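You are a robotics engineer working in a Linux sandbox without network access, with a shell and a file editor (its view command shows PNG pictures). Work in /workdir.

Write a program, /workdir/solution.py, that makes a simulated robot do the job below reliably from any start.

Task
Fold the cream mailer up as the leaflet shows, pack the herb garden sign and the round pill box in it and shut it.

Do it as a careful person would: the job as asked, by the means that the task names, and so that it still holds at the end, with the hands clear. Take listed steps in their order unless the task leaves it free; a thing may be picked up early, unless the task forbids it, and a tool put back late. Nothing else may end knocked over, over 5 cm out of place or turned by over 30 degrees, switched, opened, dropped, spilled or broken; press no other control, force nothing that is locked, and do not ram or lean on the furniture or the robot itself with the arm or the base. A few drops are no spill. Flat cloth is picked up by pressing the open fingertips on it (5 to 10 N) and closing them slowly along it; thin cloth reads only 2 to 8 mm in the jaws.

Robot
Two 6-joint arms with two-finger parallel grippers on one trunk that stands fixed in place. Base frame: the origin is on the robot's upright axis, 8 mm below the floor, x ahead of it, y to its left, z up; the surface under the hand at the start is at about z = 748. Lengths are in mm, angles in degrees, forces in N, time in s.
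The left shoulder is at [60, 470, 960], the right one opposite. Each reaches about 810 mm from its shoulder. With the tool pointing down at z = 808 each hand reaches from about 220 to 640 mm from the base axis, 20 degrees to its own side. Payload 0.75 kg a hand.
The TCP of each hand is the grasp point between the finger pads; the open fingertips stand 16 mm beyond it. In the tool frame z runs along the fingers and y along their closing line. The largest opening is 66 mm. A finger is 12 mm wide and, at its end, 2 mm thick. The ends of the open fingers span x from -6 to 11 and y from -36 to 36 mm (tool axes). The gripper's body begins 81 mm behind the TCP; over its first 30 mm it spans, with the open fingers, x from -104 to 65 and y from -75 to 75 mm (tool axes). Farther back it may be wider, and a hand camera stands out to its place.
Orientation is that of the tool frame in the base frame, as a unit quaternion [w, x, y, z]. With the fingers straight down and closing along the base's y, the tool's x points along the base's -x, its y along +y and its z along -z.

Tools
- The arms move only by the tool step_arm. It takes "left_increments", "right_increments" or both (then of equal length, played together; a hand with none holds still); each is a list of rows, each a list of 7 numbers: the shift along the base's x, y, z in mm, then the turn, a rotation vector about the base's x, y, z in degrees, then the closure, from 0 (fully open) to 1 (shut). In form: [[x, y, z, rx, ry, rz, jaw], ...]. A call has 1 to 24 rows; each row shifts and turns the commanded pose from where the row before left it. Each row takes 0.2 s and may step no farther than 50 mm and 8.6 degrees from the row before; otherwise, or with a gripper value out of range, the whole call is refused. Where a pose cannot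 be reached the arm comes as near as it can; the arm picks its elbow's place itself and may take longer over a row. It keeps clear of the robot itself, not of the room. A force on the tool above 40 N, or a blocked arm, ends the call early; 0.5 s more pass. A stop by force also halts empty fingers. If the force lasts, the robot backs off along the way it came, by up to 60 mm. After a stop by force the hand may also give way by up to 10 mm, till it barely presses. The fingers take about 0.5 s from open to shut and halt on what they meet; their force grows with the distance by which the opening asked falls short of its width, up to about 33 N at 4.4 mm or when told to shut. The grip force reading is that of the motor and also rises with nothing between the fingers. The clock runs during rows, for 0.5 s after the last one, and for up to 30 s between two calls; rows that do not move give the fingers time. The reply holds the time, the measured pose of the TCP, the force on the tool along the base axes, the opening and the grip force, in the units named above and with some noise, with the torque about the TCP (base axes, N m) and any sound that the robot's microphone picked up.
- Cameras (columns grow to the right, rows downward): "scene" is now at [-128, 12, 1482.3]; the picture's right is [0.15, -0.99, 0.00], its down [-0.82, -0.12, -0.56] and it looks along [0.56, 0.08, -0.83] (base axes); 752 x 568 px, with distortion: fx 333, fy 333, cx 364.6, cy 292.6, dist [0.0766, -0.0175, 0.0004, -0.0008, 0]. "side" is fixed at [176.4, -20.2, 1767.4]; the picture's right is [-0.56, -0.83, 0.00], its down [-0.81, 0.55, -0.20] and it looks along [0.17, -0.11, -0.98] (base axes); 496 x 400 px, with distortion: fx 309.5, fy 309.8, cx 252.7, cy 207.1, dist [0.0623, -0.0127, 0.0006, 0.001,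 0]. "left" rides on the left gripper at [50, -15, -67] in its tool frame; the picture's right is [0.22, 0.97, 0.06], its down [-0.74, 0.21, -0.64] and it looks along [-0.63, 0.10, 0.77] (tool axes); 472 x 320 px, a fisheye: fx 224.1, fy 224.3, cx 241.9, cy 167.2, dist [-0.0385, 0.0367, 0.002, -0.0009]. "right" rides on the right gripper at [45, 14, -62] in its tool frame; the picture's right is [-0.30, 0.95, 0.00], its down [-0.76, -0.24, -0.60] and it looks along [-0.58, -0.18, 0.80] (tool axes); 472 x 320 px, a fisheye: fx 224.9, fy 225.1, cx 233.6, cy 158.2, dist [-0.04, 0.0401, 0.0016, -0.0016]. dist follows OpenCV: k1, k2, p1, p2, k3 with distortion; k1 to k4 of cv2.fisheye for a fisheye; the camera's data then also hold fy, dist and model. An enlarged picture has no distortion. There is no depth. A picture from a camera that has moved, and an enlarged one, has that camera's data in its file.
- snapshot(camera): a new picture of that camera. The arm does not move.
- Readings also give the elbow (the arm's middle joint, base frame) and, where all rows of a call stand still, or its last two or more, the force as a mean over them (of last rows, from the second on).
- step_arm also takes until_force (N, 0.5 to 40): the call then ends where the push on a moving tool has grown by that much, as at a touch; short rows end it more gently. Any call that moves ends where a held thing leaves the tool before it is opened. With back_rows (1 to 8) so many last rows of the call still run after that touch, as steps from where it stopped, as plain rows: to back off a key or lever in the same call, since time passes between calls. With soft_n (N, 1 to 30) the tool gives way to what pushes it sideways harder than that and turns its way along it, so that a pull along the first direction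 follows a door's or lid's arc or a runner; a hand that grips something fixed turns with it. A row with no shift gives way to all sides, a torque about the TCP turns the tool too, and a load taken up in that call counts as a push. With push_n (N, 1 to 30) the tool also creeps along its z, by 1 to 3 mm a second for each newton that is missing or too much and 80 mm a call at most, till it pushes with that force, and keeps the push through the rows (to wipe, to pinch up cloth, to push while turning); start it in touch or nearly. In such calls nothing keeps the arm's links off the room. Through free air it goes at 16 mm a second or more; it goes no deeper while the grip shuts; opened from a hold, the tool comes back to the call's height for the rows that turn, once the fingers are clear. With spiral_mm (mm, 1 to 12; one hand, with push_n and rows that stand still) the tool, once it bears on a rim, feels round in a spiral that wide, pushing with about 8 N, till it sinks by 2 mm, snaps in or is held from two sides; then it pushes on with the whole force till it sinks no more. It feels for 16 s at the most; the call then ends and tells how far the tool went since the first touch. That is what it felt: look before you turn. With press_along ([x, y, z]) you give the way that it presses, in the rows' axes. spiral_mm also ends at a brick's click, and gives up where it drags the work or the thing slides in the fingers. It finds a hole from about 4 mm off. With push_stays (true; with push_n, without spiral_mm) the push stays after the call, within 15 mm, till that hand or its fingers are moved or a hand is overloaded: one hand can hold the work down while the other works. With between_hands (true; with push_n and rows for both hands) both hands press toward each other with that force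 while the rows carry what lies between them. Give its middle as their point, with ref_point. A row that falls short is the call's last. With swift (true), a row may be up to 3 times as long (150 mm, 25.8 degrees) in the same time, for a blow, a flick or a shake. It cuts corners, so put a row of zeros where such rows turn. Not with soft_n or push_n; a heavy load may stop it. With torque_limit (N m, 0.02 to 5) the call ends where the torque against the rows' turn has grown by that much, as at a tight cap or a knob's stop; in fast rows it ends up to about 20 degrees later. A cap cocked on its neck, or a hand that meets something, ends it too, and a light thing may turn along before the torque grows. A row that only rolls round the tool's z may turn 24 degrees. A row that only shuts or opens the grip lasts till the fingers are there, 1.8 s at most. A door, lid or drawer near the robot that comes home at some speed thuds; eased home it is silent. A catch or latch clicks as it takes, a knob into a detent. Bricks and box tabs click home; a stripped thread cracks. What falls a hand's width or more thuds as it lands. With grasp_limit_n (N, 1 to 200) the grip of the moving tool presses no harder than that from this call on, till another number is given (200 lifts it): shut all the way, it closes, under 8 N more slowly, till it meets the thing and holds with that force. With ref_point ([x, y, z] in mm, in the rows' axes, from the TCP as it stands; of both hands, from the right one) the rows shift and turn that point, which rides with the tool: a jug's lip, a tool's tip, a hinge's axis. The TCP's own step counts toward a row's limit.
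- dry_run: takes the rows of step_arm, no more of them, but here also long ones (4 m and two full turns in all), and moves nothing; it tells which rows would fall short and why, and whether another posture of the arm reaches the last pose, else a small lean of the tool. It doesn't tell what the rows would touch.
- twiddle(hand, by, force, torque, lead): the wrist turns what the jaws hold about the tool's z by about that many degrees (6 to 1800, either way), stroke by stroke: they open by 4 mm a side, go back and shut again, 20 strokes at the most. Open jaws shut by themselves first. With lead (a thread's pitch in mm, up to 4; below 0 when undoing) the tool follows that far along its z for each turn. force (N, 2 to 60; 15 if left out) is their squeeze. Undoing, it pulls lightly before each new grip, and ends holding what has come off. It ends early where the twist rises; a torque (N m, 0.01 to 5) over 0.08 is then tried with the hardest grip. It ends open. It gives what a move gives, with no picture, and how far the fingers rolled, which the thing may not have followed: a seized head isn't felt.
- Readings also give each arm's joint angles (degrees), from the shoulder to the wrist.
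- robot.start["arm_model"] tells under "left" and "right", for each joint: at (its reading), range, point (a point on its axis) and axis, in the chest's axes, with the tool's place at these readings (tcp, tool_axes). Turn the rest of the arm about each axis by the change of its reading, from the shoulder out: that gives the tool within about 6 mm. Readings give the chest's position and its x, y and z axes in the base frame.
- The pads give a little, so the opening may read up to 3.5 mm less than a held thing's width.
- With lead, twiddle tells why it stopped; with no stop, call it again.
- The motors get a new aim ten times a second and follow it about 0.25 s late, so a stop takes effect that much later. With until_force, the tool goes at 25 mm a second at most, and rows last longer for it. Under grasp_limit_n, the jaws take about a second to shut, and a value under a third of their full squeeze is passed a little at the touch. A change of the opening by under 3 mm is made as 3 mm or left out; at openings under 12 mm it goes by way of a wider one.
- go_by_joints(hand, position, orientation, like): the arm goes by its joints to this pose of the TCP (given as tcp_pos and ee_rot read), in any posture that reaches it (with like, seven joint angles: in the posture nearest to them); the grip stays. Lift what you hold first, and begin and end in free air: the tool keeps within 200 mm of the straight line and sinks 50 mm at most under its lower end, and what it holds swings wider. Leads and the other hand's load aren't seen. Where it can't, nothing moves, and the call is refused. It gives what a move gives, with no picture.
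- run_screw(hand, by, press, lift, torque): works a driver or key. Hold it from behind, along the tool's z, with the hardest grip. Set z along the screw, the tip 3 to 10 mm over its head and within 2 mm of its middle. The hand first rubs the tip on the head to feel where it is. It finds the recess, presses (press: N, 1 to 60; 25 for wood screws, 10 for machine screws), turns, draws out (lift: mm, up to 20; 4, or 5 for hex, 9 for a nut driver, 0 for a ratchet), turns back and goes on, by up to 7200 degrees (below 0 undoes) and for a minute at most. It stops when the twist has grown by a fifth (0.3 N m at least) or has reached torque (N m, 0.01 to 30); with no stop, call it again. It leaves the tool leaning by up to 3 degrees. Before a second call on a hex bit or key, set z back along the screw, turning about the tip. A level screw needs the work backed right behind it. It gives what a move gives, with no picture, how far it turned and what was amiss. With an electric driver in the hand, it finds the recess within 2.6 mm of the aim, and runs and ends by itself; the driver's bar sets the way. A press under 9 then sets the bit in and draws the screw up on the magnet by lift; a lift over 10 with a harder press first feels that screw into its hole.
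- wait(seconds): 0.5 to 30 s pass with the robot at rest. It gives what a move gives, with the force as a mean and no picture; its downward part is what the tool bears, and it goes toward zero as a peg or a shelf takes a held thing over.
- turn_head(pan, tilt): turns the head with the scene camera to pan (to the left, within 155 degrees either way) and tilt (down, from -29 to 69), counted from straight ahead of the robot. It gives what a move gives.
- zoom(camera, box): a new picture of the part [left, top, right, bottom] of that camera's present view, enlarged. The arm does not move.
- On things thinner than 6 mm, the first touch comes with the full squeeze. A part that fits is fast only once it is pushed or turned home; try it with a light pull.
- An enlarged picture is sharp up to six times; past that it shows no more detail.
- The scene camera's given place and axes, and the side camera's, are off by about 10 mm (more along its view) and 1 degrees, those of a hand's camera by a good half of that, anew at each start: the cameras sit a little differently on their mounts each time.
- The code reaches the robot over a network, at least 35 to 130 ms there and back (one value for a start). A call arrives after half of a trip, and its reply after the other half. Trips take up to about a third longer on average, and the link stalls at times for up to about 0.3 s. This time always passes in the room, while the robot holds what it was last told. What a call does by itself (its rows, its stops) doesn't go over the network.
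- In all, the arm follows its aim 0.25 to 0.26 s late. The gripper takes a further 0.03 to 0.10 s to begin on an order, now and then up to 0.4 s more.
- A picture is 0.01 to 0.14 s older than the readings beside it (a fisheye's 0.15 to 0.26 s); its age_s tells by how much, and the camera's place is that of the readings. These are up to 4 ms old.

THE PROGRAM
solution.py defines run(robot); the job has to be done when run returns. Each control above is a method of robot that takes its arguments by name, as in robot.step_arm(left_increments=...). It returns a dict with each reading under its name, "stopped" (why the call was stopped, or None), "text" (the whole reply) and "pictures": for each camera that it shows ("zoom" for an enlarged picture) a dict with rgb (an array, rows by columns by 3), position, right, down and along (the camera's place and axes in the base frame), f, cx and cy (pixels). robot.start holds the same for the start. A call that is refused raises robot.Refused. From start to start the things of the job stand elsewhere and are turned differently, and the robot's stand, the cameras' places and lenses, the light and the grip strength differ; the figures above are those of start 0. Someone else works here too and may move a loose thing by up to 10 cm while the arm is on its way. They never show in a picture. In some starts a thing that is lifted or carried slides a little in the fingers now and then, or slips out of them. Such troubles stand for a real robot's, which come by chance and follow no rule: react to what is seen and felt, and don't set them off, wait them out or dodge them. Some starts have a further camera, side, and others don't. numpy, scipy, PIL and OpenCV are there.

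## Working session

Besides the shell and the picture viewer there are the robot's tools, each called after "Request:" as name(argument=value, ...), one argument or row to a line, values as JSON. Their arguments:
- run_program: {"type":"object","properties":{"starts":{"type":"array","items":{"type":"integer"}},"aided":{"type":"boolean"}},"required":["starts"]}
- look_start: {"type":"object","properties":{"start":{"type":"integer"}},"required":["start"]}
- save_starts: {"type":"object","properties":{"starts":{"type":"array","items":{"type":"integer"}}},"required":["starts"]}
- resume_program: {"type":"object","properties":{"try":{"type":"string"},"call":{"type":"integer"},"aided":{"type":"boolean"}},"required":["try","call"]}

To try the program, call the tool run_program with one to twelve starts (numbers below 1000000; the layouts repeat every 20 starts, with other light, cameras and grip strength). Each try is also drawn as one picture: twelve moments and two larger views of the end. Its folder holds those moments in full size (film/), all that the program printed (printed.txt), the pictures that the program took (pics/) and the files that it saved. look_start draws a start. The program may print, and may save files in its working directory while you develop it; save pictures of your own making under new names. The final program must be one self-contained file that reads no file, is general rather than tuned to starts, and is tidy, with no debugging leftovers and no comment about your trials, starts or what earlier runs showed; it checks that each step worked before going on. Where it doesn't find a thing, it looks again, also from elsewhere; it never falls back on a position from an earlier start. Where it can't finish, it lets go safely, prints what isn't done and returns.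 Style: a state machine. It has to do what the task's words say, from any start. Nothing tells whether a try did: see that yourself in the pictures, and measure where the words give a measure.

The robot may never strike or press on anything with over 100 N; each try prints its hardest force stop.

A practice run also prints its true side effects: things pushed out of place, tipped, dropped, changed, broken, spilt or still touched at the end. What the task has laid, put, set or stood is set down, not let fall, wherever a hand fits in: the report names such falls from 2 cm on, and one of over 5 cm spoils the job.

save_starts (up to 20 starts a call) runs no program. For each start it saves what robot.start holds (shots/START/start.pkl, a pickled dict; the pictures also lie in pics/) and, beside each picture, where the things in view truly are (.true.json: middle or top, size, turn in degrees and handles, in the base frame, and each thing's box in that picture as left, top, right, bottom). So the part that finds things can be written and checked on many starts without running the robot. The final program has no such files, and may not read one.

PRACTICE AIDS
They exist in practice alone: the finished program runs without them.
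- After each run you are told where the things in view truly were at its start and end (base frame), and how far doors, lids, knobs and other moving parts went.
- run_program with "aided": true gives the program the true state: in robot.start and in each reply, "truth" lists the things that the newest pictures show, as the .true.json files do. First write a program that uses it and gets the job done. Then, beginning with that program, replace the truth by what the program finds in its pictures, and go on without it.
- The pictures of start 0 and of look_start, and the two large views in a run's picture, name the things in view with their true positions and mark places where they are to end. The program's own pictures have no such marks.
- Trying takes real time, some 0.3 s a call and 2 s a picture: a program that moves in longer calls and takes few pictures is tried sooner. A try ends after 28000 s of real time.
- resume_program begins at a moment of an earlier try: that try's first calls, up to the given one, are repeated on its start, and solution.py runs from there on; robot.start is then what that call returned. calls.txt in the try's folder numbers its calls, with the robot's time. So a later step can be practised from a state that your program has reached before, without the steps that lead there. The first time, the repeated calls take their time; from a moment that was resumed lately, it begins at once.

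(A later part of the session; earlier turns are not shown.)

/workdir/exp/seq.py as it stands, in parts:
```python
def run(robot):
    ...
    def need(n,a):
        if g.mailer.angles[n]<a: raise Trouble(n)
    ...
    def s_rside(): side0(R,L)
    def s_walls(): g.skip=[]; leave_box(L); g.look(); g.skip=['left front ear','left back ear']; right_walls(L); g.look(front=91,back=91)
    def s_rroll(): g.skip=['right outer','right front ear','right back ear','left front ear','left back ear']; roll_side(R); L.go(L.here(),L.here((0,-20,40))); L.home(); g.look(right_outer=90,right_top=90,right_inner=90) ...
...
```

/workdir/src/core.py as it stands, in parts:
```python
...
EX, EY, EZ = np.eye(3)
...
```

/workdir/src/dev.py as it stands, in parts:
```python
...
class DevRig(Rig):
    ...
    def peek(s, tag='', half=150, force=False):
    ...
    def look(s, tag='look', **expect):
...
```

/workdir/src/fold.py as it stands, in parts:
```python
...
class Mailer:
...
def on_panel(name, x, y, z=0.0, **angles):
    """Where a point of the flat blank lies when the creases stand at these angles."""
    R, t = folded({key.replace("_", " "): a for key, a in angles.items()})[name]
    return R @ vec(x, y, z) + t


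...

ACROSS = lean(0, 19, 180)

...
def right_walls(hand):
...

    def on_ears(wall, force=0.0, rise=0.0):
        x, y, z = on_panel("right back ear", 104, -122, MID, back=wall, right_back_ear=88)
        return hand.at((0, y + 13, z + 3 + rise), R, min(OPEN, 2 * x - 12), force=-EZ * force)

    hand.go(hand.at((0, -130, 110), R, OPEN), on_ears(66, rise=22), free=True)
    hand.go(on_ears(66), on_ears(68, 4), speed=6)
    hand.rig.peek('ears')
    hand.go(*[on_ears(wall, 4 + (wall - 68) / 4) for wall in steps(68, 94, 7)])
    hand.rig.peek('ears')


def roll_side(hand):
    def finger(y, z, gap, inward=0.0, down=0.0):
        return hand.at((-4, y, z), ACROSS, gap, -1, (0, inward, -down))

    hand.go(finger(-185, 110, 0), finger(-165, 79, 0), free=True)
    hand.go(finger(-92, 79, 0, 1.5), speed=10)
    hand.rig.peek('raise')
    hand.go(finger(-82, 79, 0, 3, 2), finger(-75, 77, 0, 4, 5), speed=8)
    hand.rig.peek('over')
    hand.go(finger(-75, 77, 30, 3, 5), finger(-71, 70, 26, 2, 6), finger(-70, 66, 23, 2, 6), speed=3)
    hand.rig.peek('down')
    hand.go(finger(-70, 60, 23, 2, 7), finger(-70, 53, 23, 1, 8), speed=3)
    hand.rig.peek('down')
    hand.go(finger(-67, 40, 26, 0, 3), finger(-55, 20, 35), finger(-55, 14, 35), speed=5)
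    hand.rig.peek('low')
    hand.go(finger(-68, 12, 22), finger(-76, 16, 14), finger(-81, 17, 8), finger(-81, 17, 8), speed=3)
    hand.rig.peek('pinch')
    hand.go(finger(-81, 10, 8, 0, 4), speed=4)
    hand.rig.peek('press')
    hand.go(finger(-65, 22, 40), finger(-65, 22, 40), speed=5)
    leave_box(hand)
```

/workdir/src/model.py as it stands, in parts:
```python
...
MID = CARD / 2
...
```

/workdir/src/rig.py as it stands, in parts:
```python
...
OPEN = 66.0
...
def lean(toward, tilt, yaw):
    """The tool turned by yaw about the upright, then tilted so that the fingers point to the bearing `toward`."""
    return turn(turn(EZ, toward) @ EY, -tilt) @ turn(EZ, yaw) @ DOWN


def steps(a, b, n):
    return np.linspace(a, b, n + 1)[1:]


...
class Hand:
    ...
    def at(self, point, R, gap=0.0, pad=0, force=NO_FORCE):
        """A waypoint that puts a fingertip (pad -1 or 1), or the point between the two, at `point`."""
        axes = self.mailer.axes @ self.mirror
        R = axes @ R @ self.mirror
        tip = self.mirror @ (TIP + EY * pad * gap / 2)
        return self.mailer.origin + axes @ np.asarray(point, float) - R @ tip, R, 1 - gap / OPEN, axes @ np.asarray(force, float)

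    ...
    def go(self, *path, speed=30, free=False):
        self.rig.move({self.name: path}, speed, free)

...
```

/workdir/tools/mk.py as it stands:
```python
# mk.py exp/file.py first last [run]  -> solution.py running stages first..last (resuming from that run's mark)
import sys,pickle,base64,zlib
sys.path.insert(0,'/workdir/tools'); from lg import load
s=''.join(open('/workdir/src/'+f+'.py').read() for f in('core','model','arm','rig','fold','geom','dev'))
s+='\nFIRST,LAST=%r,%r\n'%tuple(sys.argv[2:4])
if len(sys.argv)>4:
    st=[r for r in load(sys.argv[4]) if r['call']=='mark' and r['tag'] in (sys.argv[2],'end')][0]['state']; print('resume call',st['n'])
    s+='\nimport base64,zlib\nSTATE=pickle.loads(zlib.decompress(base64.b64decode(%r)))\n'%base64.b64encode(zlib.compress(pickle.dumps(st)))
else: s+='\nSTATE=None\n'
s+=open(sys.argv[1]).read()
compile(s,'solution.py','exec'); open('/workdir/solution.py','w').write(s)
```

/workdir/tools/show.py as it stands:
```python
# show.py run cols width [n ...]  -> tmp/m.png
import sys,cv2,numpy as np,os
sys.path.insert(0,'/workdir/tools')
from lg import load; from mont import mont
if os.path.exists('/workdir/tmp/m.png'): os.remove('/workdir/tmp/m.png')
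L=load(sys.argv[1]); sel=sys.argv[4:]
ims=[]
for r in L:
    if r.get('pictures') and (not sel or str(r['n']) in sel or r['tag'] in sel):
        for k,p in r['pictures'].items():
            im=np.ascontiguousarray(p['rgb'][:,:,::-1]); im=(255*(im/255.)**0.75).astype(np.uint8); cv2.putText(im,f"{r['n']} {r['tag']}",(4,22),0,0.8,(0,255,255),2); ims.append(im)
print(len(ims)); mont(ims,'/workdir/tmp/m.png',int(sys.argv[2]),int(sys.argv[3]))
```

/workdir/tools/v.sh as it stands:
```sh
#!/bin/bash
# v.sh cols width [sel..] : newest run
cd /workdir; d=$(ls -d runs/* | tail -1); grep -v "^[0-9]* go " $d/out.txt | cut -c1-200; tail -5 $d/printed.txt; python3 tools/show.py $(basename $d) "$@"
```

View /workdir/tmp/m.png

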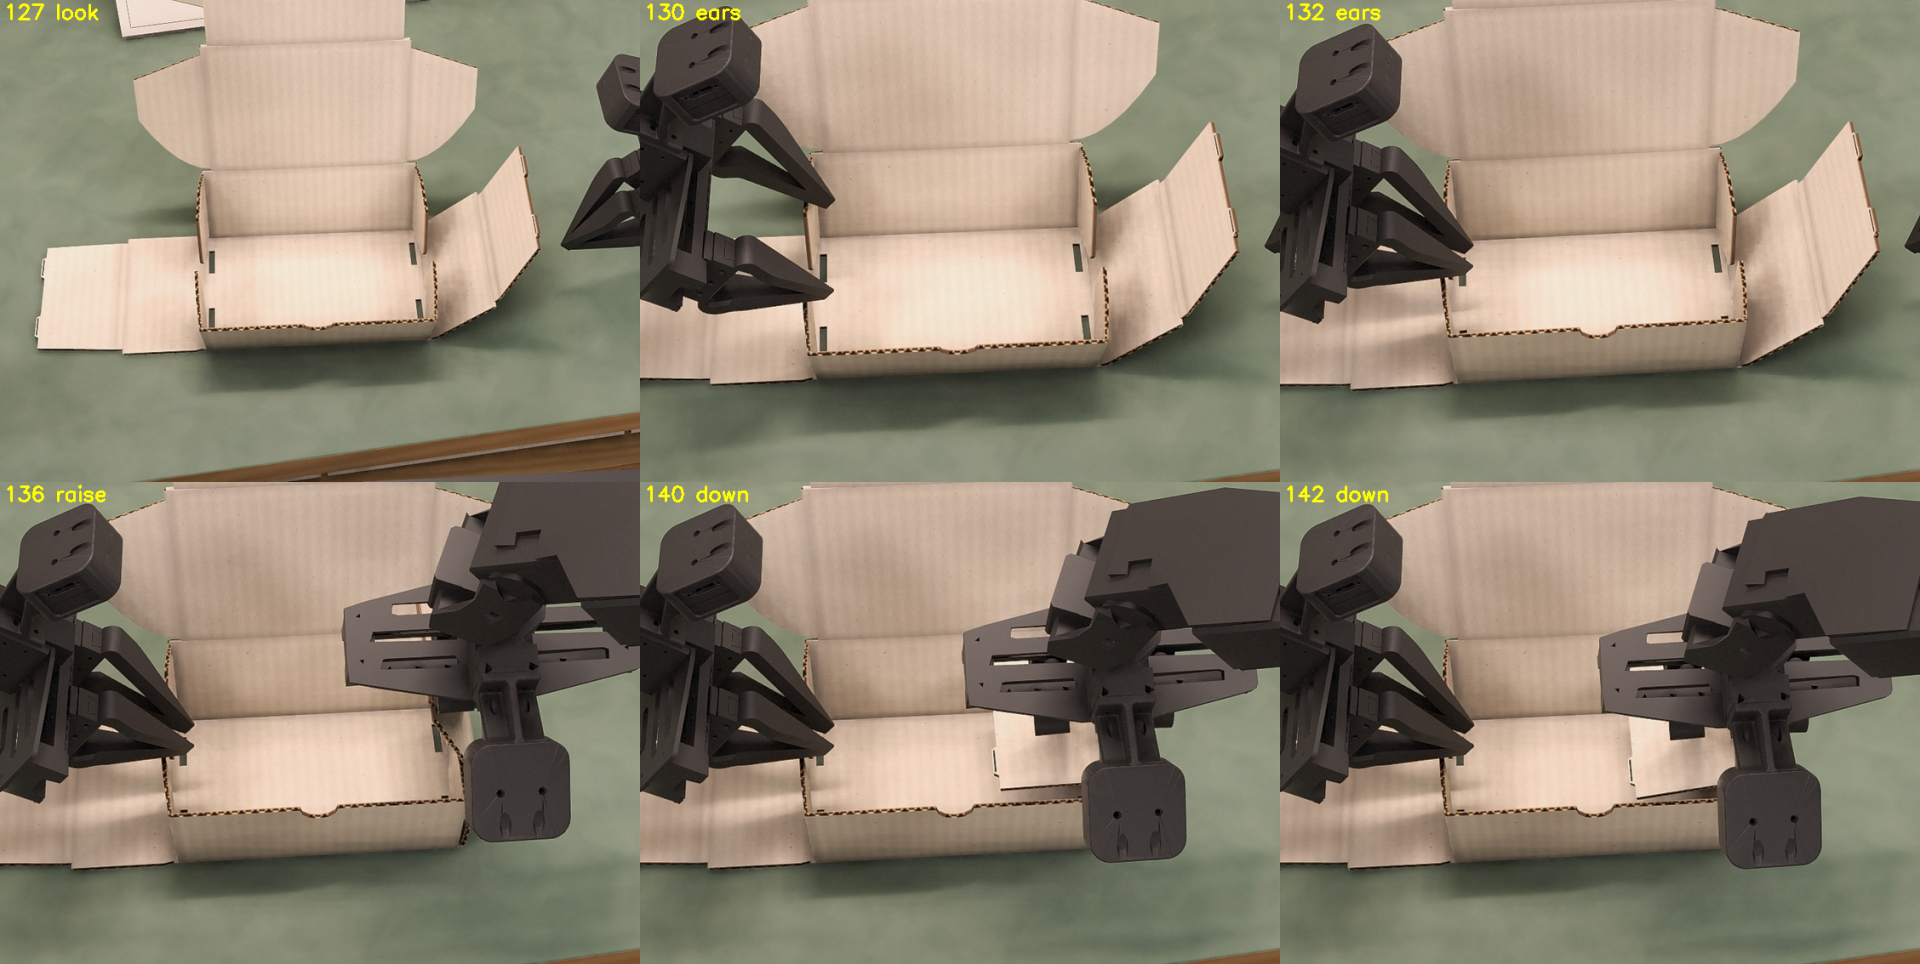

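```bash
cd /workdir && python3 - <<'E'
s=open('src/fold.py').read()
s=s.replace("lean(0, 19, 180)","lean(0, 17, 180)").replace("hand.at((-4, y, z), ACROSS","hand.at((-2, y, z), ACROSS")
a=s.index('    def on_ears'); b=s.index('def roll_side')
s=s[:a]+'''    def on_ears(wall, force=0.0, rise=0.0):
        x, y, z = on_panel("right back ear", 105.3, -119.7, MID, back=wall, right_back_ear=88)
        return hand.at((0, y + 14, z - 5 + rise), R, min(OPEN, 2 * x - 16), force=-EZ * force)

    hand.go(hand.at((0, -130, 110), R, OPEN), on_ears(66, rise=22), free=True)
    hand.go(on_ears(66), on_ears(66, 7), on_ears(66, 7), speed=6)
    hand.rig.peek('ears')
    hand.go(*[on_ears(wall, 7 + (wall - 68) / 5) for wall in steps(68, 91, 8)])
    hand.rig.peek('ears')


'''+s[b:]
open('src/fold.py','w').write(s)
s=open('exp/seq.py').read()
s=s.replace("g.look(front=91,back=91)","g.look(front=91,back=91); need('front',82); need('back',82)")
open('exp/seq.py','w').write(s)
E
python3 tools/mk.py exp/seq.py walls lroll 39
```

```text
resume call 124
```

Request:
resume_program(
  try="runs/039_start6",
  call=124,
  aided=true,
)

```text
start 6: the program ran to its end; ended at 243 s after 20 calls; force stops 1, the hardest at 41 N; side effects: om right roll is still touched; om left front ear is still touched; om left back ear is still touched; picture: runs/040_start6/film.png
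truly, at the start (base frame, mm): cream mailer middle [364.0, 24.0, 747.0], turned -91.0 degrees; herb garden sign middle [541.0, -395.0, 753.0], turned -17.0 degrees; cream mailer inside top [368.0, 24.0, 748.0], turned -91.0 degrees; round pill box middle [308.0, 338.0, 753.0], turned 50.0 degrees; cream mailer left wall top middle [366.0, 177.0, 747.0], turned to 0.0 degrees (shut 90.0, open 0.0); cream mailer left outer wall middle [366.0, 143.0, 747.0], turned to -0.0 degrees (shut 90.0, open 0.0); cream mailer left inner wall middle [367.0, 210.0, 747.0], turned to 0.0 degrees (shut 90.0, open 0.0); cream mailer left back ear middle [449.0, 131.0, 747.0], turned to 0.0 degrees (shut 90.0, open 0.0); cream mailer left front ear middle [283.0, 134.0, 747.0], turned to -0.0 degrees (shut 90.0, open 0.0); cream mailer left lid wing middle [533.0, 121.0, 747.0], turned to 0.0 degrees (shut 90.0, open 0.0); cream mailer back wall middle [449.0, 23.0, 747.0], turned to -0.0 degrees (shut 90.0, open 0.0); cream mailer front wall middle [280.0, 25.0, 747.0], turned to 0.0 degrees (shut 90.0, open 0.0); cream mailer lid middle [532.0, 21.0, 747.0], turned to -0.0 degrees (shut 90.0, open 0.0); cream mailer right front ear middle [279.0, -84.0, 747.0], turned to -0.0 degrees (shut 90.0, open 0.0); cream mailer right outer wall middle [362.0, -95.0, 747.0], turned to -0.0 degrees (shut 90.0, open 0.0); cream mailer right wall top middle [362.0, -129.0, 747.0], turned to 0.0 degrees (shut 90.0, open 0.0)
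truly, at the end (base frame, mm): cream mailer middle [392.0, -23.0, 747.0], turned -90.0 degrees; herb garden sign middle [541.0, -395.0, 753.0], turned -17.0 degrees; cream mailer inside top [396.0, -23.0, 748.0], turned -90.0 degrees; round pill box middle [308.0, 338.0, 753.0], turned 50.0 degrees; cream mailer right wall top middle [392.0, -108.0, 808.0], turned to 84.4 degrees (shut 90.0, open 0.0); cream mailer right inner wall middle [392.0, -75.0, 802.0], turned to 17.6 degrees (shut 90.0, open 0.0); cream mailer left back ear middle [422.0, 62.0, 776.0], turned to 88.4 degrees (shut 90.0, open 0.0); cream mailer left front ear middle [359.0, 62.0, 778.0], turned to 87.8 degrees (shut 90.0, open 0.0); cream mailer right outer wall middle [392.0, -112.0, 777.0], turned to 90.5 degrees (shut 90.0, open 0.0); cream mailer right front ear middle [359.0, -108.0, 778.0], turned to 90.8 degrees (shut 90.0, open 0.0); cream mailer right back ear middle [422.0, -108.0, 776.0], turned to 91.6 degrees (shut 90.0, open 0.0); cream mailer left outer wall middle [391.0, 96.0, 747.0], turned to 0.0 degrees (shut 90.0, open 0.0); cream mailer left lid wing middle [443.0, 76.0, 860.0], turned to -0.0 degrees (shut 90.0, open 0.0); cream mailer right lid wing middle [444.0, -123.0, 860.0], turned to -0.6 degrees (shut 90.0, open 0.0); cream mailer front wall middle [335.0, -24.0, 777.0], turned to 84.9 degrees (shut 90.0, open 0.0); cream mailer left wall top middle [391.0, 129.0, 747.0], turned to 0.2 degrees (shut 90.0, open 0.0)
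truly, parts that move: cream mailer left wall top turns from 90 (shut) to 0 (open) degrees: 0 at the start, 0 to 0.2 on the way, 0.2 at the end; cream mailer left outer wall turns from 90 (shut) to 0 (open) degrees: -0 at the start, -0 to -0 on the way, 0 at the end; cream mailer left inner wall turns from 90 (shut) to 0 (open) degrees: 0 at the start, 0 to 1.1 on the way, 1.1 at the end; cream mailer left back ear turns from 90 (shut) to 0 (open) degrees: 0 at the start, 0 to 88.4 on the way, 88.4 at the end; cream mailer left front ear turns from 90 (shut) to 0 (open) degrees: -0 at the start, -0 to 87.8 on the way, 87.8 at the end; cream mailer left lid wing turns from 90 (shut) to 0 (open) degrees: 0 at the start, 0 to 0 on the way, -0 at the end; cream mailer back wall turns from 90 (shut) to 0 (open) degrees: -0 at the start, -0 to 91 on the way, 91 at the end; cream mailer front wall turns from 90 (shut) to 0 (open) degrees: 0 at the start, 0 to 85.5 on the way, 84.9 at the end
```

```bash
cd /workdir; tools/v.sh 6 320 under raise ears over down low pinch press
```

```text
# 124 t=215 walls
   == 127 look M [392.0, -24.0, 747.0] 0.0   Lbear=87 Lfear=86 back=68 front=70 lid=4 Rfear=85 Router=44 Rtop=9 Rinner=17 Rbear=86 w 66.0 0.0
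   == 130 ears M [392.0, -24.0, 747.0] 0.0   front=72 w 65.5 0.0
   == 132 ears M [392.0, -24.0, 747.0] 0.0   back=91 front=85 w 19.3 0.0
   == 133 look M [392.0, -24.0, 747.0] 0.0    w 19.3 0.0
# 133 t=228 rroll
   == 136 raise M [392.0, -24.0, 747.0] 0.0   Rfear=89 Router=86 Rtop=12 Rinner=21 Rbear=89 w 19.3 0.0
   == 138 over M [392.0, -24.0, 747.0] 0.0   lid=2 Router=90 Rtop=33 Rinner=33 w 19.3 0.0
    139 r miss [-4.2  6.1  0.2] F [-2.4 -2.2  6.8] w 23.6
   == 140 down M [392.0, -24.0, 747.0] 0.0   Router=87 Rtop=62 Rinner=34 w 19.2 23.6
    141 r miss [-3.8 10.7 11. ] F [-2.  -0.5 19.2] w 23.6
   == 142 down M [392.0, -24.0, 747.0] 0.0   Router=90 Rtop=91 Rinner=18 w 19.2 23.6
   !! 143 ['stops so far: 1, the hardest at 41 N', 'stopped in row 6 (right hand): the force on the tool passed its limit at 41 N (the readings are from after the stop); the commande']
TROUBLE stopped in row 6 (right hand): the force on the tool passed its limit at 41 N (the readings are from after the stop); the commanded pose is now the measured one
   == 144 trouble M [392.0, -24.0, 747.0] 0.0   Lfear=88 Rfear=91 Rtop=84 Rbear=92 w 20.6 31.6
6
```

```bash
cd /workdir && ls . src exp tools && wc -l src/* exp/* tools/*
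```

```text
.:
__pycache__
exp
old
pics
runs
shots
solution.py
src
start0
tmp
tools

exp:
seq.py

src:
arm.py
core.py
dev.py
fold.py
geom.py
model.py
rig.py

tools:
lg.py
lst.py
mk.py
mont.py
pre.py
pv.py
show.py
tr.py
v.sh
  103 src/arm.py
  123 src/core.py
   90 src/dev.py
  260 src/fold.py
   66 src/geom.py
   87 src/model.py
  114 src/rig.py
   31 exp/seq.py
    9 tools/lg.py
   10 tools/lst.py
   11 tools/mk.py
   14 tools/mont.py
    5 tools/pre.py
   19 tools/pv.py
   12 tools/show.py
   11 tools/tr.py
    3 tools/v.sh
  968 total
```

```bash
cd /workdir && cat src/rig.py src/fold.py
```

```text
# ----------------------------------------------------------------------------
# Moves. They are written for the right hand in the mailer's frame; the left
# hand makes their mirror image.
# ----------------------------------------------------------------------------

TIP = vec(3.5, 0, 16)
OPEN = 66.0
NO_FORCE = np.zeros(3)


class Trouble(Exception):
    """A step did not go as it should."""


def lean(toward, tilt, yaw):
    """The tool turned by yaw about the upright, then tilted so that the fingers point to the bearing `toward`."""
    return turn(turn(EZ, toward) @ EY, -tilt) @ turn(EZ, yaw) @ DOWN


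def steps(a, b, n):
    return np.linspace(a, b, n + 1)[1:]


class Rig:
    def __init__(self, robot):
        self.robot = robot
        self.arms = {name: Arm(name, robot.start) for name in HANDS}
        self.heard = []

    def call(self, name, **arguments):
        reply = getattr(self.robot, name)(**arguments)
        if "left_tcp_pos" in reply:
            for arm in self.arms.values():
                arm.take(reply)
        for line in reply["text"].split("\n"):
            if line.startswith("heard:"):
                self.heard += [word.strip() for word in line[6:].split(",")]
        return reply

    def rows(self, arm, path, speed):
        """Cut a path of (position, orientation, closure, force) into rows."""
        rows = []
        (p0, R0), jaw0, f0 = arm.aim, arm.jaw, arm.push
        for p, R, jaw, f in path:
            spin = rotvec(R @ R0.T)
            n = int(np.ceil(max(0.5, np.linalg.norm(p - p0) / speed, np.linalg.norm(spin) / 7, np.linalg.norm(f - f0) / 5)))
            rows += [(p0 + (p - p0) * s, from_rotvec(spin * s) @ R0, jaw0 + (jaw - jaw0) * s, f0 + (f - f0) * s)
                     for s in steps(0, 1, n)]
            p0, R0, jaw0, f0 = p, R, jaw, f
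        return rows

    def move(self, paths, speed=30, free=False):
        """Play the hands' paths together. After a free move the arms learn what they missed by."""
        rows = {name: self.rows(self.arms[name], path, speed) for name, path in paths.items()}
        count = max(map(len, rows.values()))
        done = 0
        while done < count:
            batch = range(done, min(count, done + 24))
            reply = self.call("step_arm", **{
                name + "_increments": [self.arms[name].row_to(*own[min(i, len(own) - 1)]) for i in batch]
                for name, own in rows.items()})
            why = reply["stopped"] or ("out of reach" if "out of reach" in reply["text"] else None)
            if not why:
                done += len(batch)
                continue
            for name in rows:
                self.arms[name].restart()
            if "left the tool" not in why:
                raise Trouble(why)
            done += int(why.split("row ")[1].split()[0])
            count = max(count, done + 1)
        if free:
            for name in rows:
                self.arms[name].learn()


class Hand:
    def __init__(self, rig, mailer, name):
        self.rig, self.mailer, self.name, self.arm = rig, mailer, name, rig.arms[name]
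        self.mirror = np.diag([1.0, -SIDE[name], 1.0])

    def at(self, point, R, gap=0.0, pad=0, force=NO_FORCE):
        """A waypoint that puts a fingertip (pad -1 or 1), or the point between the two, at `point`."""
        axes = self.mailer.axes @ self.mirror
        R = axes @ R @ self.mirror
        tip = self.mirror @ (TIP + EY * pad * gap / 2)
        return self.mailer.origin + axes @ np.asarray(point, float) - R @ tip, R, 1 - gap / OPEN, axes @ np.asarray(force, float)

    def here(self, shift=NO_FORCE, gap=None, force=NO_FORCE):
        axes = self.mailer.axes @ self.mirror
        p, R = self.arm.aim
        return p + axes @ np.asarray(shift, float), R, self.arm.jaw if gap is None else 1 - gap / OPEN, axes @ np.asarray(force, float)

    def tip(self):
        p, R = self.arm.pose
        return self.mirror @ self.mailer.axes.T @ (p + R @ TIP - self.mailer.origin)

    def go(self, *path, speed=30, free=False):
        self.rig.move({self.name: path}, speed, free)

    def way_home(self, height=130):
        rise = max(0.0, height - self.tip()[2])
        return [self.here(), self.here(EZ * rise), self.at((-10, -250, 150), lean(90, 20, 90), OPEN * (1 - self.arm.jaw))]

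    def home(self, height=130):
        self.go(*self.way_home(height), speed=40)

    def press(self, x, y, R, gap=OPEN, pad=0, force=20.0, above=80):
        """Hold the card down with the fingertips."""
        point = vec(x, y, CARD + 5 * abs(R[2, 0]))
        self.go(self.at(point + vec(0, -0.3, 1) * above, R, gap, pad), self.at(point + EZ * 12, R, gap, pad), free=True)
        self.go(self.at(point, R, gap, pad), self.at(point, R, gap, pad, -EZ * force), speed=5)


# ----------------------------------------------------------------------------
# Folding. Card springs back by about half, so a flap that has to stay is
# folded far past its place.
# ----------------------------------------------------------------------------


class Mailer:
    """Where the mailer is and how far each crease is folded."""

    def __init__(self):
        self.origin, self.yaw, self.angles = np.zeros(3), 0.0, dict.fromkeys(PANELS, 0.0)

    @property
    def axes(self):
        return turn(EZ, self.yaw)


def on_panel(name, x, y, z=0.0, **angles):
    """Where a point of the flat blank lies when the creases stand at these angles."""
    R, t = folded({key.replace("_", " "): a for key, a in angles.items()})[name]
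    return R @ vec(x, y, z) + t


def slide(left, right, x, y, yaw):
    """Drag the card over the table with a fingertip on each side flap."""
    mailer, hands = left.mailer, (left, right)
    R = lean(100, 35, 90)
    spot = vec(0, -150, CARD + 3)

    def both(height, force=NO_FORCE):
        return {hand.name: [hand.at(spot + EZ * height, R, force=force)] for hand in hands}

    left.rig.move(both(60))
    left.rig.move(both(10), free=True)
    left.rig.move(both(0, -EZ * 5), 4)
    start, goal = np.r_[mailer.origin[:2], mailer.yaw], vec(x, y, yaw)
    paths = {hand.name: [] for hand in hands}
    for share in steps(0, 1, 8):
        mailer.origin[0], mailer.origin[1], mailer.yaw = start + (goal - start) * share
        for name, path in both(0, -EZ * 5).items():
            paths[name] += path
    left.rig.move(paths, 12)
    left.rig.move({hand.name: hand.way_home(60) for hand in hands}, 40)


def scoop(hand, holder, edge, outward, hinge, axis, R, pad, rest, top, preload, moment):
    """Lift a flat edge by friction: a fingertip on the table presses against it and follows it round its crease."""
    edge, outward, hinge = vec(*edge, 1), vec(*outward, 0), vec(*hinge, 1)
    lift = moment / np.linalg.norm(np.cross(edge - hinge, axis))

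    def lifted(a, push=0.0, off=0.0):
        swing = turn(axis, a)
        force = swing @ (EZ * lift * min(1, a / 10) - outward * push) if push else NO_FORCE
        return hand.at(hinge + swing @ (edge + outward * off - hinge), R, OPEN, pad, force)

    before = edge + outward * 9
    hand.go(hand.at(before + EZ * 70, R, OPEN, pad), hand.at(before + EZ * 12, R, OPEN, pad), free=True)
    hand.go(hand.at(before, R, OPEN, pad, -EZ * 2), hand.at(edge, R, OPEN, pad, -EZ * 2), speed=4)
    brace = vec(outward[0], -outward[1], 0) * preload * 0.7
    hand.rig.move({holder.name: [holder.here(force=brace - EZ * 22)],
                   hand.name: [hand.at(edge, R, OPEN, pad, -outward * preload - EZ * 2)] * 2})
    hand.go(*[lifted(a, preload) for a in steps(0, top, 9)], speed=20)
    hand.rig.peek('lift')
    hand.rig.move({holder.name: [holder.here(force=-EZ * 20)],
                   hand.name: [lifted(a, preload / 2) for a in steps(top, top / 2, 4)] + [lifted(top / 2, off=18)]}, 15)


def hold_for_lid(left):
    left.press(-28, 22, lean(90, 42, 90))


def start_back_wall(left, right):
    scoop(right, left, (204, -103), (0.94, -0.34), (54, -103), -EY, lean(160, 6, 70), -1, 0, 52, 7, 240)
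    right.home()


def behind_lid(right, a, r, y, push=0.0, tilt=50):
    return right.at((54 + r * cosd(a), y, r * sind(a)), lean(95, tilt, 90), force=push * vec(-sind(a), 0, cosd(a)))


def lift_lid(right, top):
    """Go under the tuck flap's corner and carry it round the back wall's crease."""
    corner = on_panel("tuck", 236, -72, **right.mailer.angles)
    rest = atan2d(corner[2], corner[0] - 54)
    entry = max(2.0, rest - 10)
    tilt = np.interp(entry, (2, 10), (44, 50))
    right.go(right.at((200, -190, 130), lean(95, tilt, 90)), behind_lid(right, entry + 4, 184, -150, tilt=tilt),
             behind_lid(right, entry + 2, 184, -95, tilt=tilt), free=True)
    right.go(behind_lid(right, entry, 184, -84, tilt=tilt), behind_lid(right, entry, 184, -64, tilt=tilt),
             behind_lid(right, entry + 6, 182, -50), speed=8)
    right.rig.peek('under')
    right.go(*[behind_lid(right, a, 180, -50) for a in steps(entry + 6, top, 10)], speed=20)


def leave_lid(right, top, rest):
    right.go(*[behind_lid(right, a, 180, -52) for a in steps(top, rest - 12, 5)], behind_lid(right, rest - 12, 190, -170), speed=25)
    right.home()


def raise_back_wall(left, right):
    lift_lid(right, 98)
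    right.rig.peek('up')
    leave_lid(right, 98, 42)


def set_back_wall(left, right):
    left.go(left.here(), left.here((-10, -30, 40)))
    left.press(0, -175, lean(100, 35, 100), above=40)
    lift_lid(right, 100)
    over = [behind_lid(right, 110, 165, -50), behind_lid(right, 120, 145, -48), behind_lid(right, 130, 125, -45, 2)]
    right.go(*over, speed=20)
    right.rig.peek('over')
    right.go(behind_lid(right, 133, 90, -30, 2, 35), behind_lid(right, 135, 64, -15, 4, 35), speed=15)
    right.go(right.at((4, -15, 37), lean(95, 35, 90), force=(-4.5, 0, -13)), speed=6)
    right.rig.peek('press')
    right.go(behind_lid(right, 135, 60, -15, 2, 35),
             behind_lid(right, 133, 90, -30, 0, 35), *over[::-1], speed=18)
    leave_lid(right, 110, 78)


def start_front_wall(left, right):
    left.press(-15, -70, lean(84, 40, 84), 58)
    scoop(right, left, (-115, 22), (-1, 0), (-54, 22), EY, lean(60, 15, 90), 1, 0, 40, 11, 200)
    right.go(right.here(EZ * 30))


def raise_front_wall(left, right):
    def under(a, r, push=0.0):
        R = lean(np.interp(a, (50, 110), (20, 5)), np.interp(a, (50, 110), (18, 23)), np.interp(a, (70, 130), (90, 115)))
        way = min(a + 12, 160) if a > 120 else a
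        return right.at((-54 - r * cosd(a), 55, 2 + r * sind(a)), R, 33, 1, push * vec(sind(way), 0, cosd(way)))

    def at_edge(a, push=0.0, off=0.0):
        point = (-54 - 61 * cosd(a) + 3 - off, 55, max(1, 61 * sind(a) - 10))
        return right.at(point, lean(20, 18, 90), 33, 1, push * vec(1, 0, 0.4))

    rest = right.mailer.angles["front"]
    left.go(left.here(), left.here((0, -25, 20)))
    left.press(12, -152, lean(90, 38, 90), above=20)
    right.go(right.at((-124, 55, 50), lean(20, 18, 90), 33, 1), right.at((-124, 55, 12), lean(20, 18, 90), 33, 1), speed=12, free=True)
    right.go(at_edge(rest, off=12), at_edge(rest), at_edge(rest + 4, 5), *[at_edge(a, 5) for a in steps(rest + 4, 70, 5)], speed=8)
    right.rig.peek('edge')
    right.go(*[under(a, 51, 4) for a in steps(70, 135, 6)], speed=12)
    right.rig.peek('over')
    right.go(under(147, 53, 14), speed=6)
    right.rig.peek('press')
    right.go(*[under(a, 50) for a in steps(147, 70, 7)], right.at((-85, 50, 110), lean(20, 18, 90), 33, 1), speed=15)
    right.home()


# For each ear: its angle, the hand's lean (bearing, tilt) and the opening of the jaws.
EAR_WAYS = {"back": ((-40, 95, 40, 56), (45, 90, 40, 56), (90, 80, 28, 56), (120, 62, 17, 50), (165, 25, 14, 40)),
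            "front": ((-40, 85, 40, 0), (45, 90, 38, 0), (90, 100, 27, 0), (120, 125, 20, 0), (165, 150, 14, 0))}


def fold_ear(hand, wall):
    """Sweep an ear round its crease with one fingertip, low down so that its wall does not tip."""
    ways = np.array(EAR_WAYS[wall], float).T
    x = {"back": 66, "front": -66}[wall]

    def finger(point, a):
        toward, tilt, gap = (np.interp(a, ways[0], w) for w in ways[1:])
        return hand.at(point, lean(toward, tilt, 90), gap, -1)

    def behind(a):
        ear = "right %s ear" % wall
        return finger(on_panel(ear, x, -121, -3, **{wall: hand.mailer.angles[wall], ear: a}), a)

    outside = vec(x * 1.35, -122, 12)
    hand.go(finger(outside + (0, -70, 50), -40), finger(outside + (0, -25, 4), -40), free=True)
    hand.go(finger(outside, -40), *[behind(a) for a in steps(-15, 90, 7)], speed=10)
    hand.rig.peek(wall + ' ear')
    hand.go(*[behind(a) for a in steps(90, 170, 7)], speed=10)
    hand.rig.peek(wall + ' ear')
    hand.go(*[behind(a) for a in steps(170, 65, 7)], finger((x / 2.5, -160, 50), 45), speed=18)


ACROSS = lean(0, 17, 180)


def hold_floor(hand):
    """Press on the floor with one finger, the jaws astride this hand's own side wall."""
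    spot = vec(3, -60, CARD + 1)
    hand.go(hand.at((-30, -150, 120), ACROSS, OPEN, -1), hand.at(spot + EZ * 95, ACROSS, OPEN, -1),
            hand.at(spot + EZ * 12, ACROSS, OPEN, -1), free=True)
    hand.go(hand.at(spot, ACROSS, OPEN, -1), hand.at(spot, ACROSS, OPEN, -1, -EZ * 20), speed=5)


def leave_box(hand):
    x, y, _ = hand.tip()
    hand.go(hand.here(), hand.here(EZ * 30), hand.at((x - 3, y, 90), ACROSS, OPEN), hand.at((-25, -200, 120), ACROSS, OPEN))
    hand.home()


def start_side(hand, holder):
    R, preload = lean(90, 6, 180), 7
    hand.go(hand.at((0, -224, 80), R, OPEN, 1), hand.at((0, -224, 13), R, OPEN, 1), free=True)
    hand.go(hand.at((0, -222, 1), R, OPEN, 1, -EZ * 2), hand.at((0, -213.7, 1), R, OPEN, 1, -EZ * 2), speed=4)
    hand.rig.move({holder.name: [holder.here(force=(0, preload / 2, -20))],
                   hand.name: [hand.at((0, -213.7, 1), R, OPEN, 1, (0, preload, -2))]})
    hand.go(*[hand.at((0, y, z), R, OPEN, 1, (0, preload * share, 1.5)) for y, z, share in (
        (-213, 8, 1), (-211, 17, 1), (-207, 27, 1), (-200, 37, 0.8), (-191, 46, 0.6), (-180, 53, 0.5))])
    hand.rig.peek('lift')
    hand.rig.move({holder.name: [holder.here(force=-EZ * 20)],
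                   hand.name: [hand.at((0, y, z), R, OPEN, 1) for y, z in ((-195, 46), (-207, 35), (-225, 30), (-230, 70))]}, 15)


def behind_side(hand, a, r, R, push=0.0):
    return hand.at((0, -88.2 - r * cosd(a), MID + r * sind(a)), R, force=push * vec(0, sind(a), cosd(a)))


def raise_side(hand):
    R = lean(90, 42, 90)
    hand.go(hand.at((0, -250, 70), R), hand.at((0, -230, 12), R), free=True)
    hand.go(hand.at((0, -217, 4), R), hand.at((0, -198, 4), R),
            *[behind_side(hand, a, r, R, 1) for a, r in ((8, 105), (16, 98), (25, 88), (35, 75), (48, 60))], speed=8)
    hand.rig.peek('under')
    hand.go(*[behind_side(hand, a, 54, R, 2.5) for a in steps(48, 88, 5)], speed=10)
    hand.rig.peek('raise')
    hand.go(*[behind_side(hand, a, 56, R) for a in steps(88, 40, 3)], hand.at((0, -190, 45), R), speed=20)


def right_walls(hand):
    """Pull the front and back walls upright by pressing on the sloping edges of both ears."""
    R = lean(90, 52, 90)

    def on_ears(wall, force=0.0, rise=0.0):
        x, y, z = on_panel("right back ear", 105.3, -119.7, MID, back=wall, right_back_ear=88)
        return hand.at((0, y + 14, z - 5 + rise), R, min(OPEN, 2 * x - 16), force=-EZ * force)

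    hand.go(hand.at((0, -130, 110), R, OPEN), on_ears(66, rise=22), free=True)
    hand.go(on_ears(66), on_ears(66, 7), on_ears(66, 7), speed=6)
    hand.rig.peek('ears')
    hand.go(*[on_ears(wall, 7 + (wall - 68) / 5) for wall in steps(68, 91, 8)])
    hand.rig.peek('ears')


def roll_side(hand):
    def finger(y, z, gap, inward=0.0, down=0.0):
        return hand.at((-2, y, z), ACROSS, gap, -1, (0, inward, -down))

    hand.go(finger(-185, 110, 0), finger(-165, 79, 0), free=True)
    hand.go(finger(-92, 79, 0, 1.5), speed=10)
    hand.rig.peek('raise')
    hand.go(finger(-82, 79, 0, 3, 2), finger(-75, 77, 0, 4, 5), speed=8)
    hand.rig.peek('over')
    hand.go(finger(-75, 77, 30, 3, 5), finger(-71, 70, 26, 2, 6), finger(-70, 66, 23, 2, 6), speed=3)
    hand.rig.peek('down')
    hand.go(finger(-70, 60, 23, 2, 7), finger(-70, 53, 23, 1, 8), speed=3)
    hand.rig.peek('down')
    hand.go(finger(-67, 40, 26, 0, 3), finger(-55, 20, 35), finger(-55, 14, 35), speed=5)
    hand.rig.peek('low')
    hand.go(finger(-68, 12, 22), finger(-76, 16, 14), finger(-81, 17, 8), finger(-81, 17, 8), speed=3)
    hand.rig.peek('pinch')
    hand.go(finger(-81, 10, 8, 0, 4), speed=4)
    hand.rig.peek('press')
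    hand.go(finger(-65, 22, 40), finger(-65, 22, 40), speed=5)
    leave_box(hand)
```

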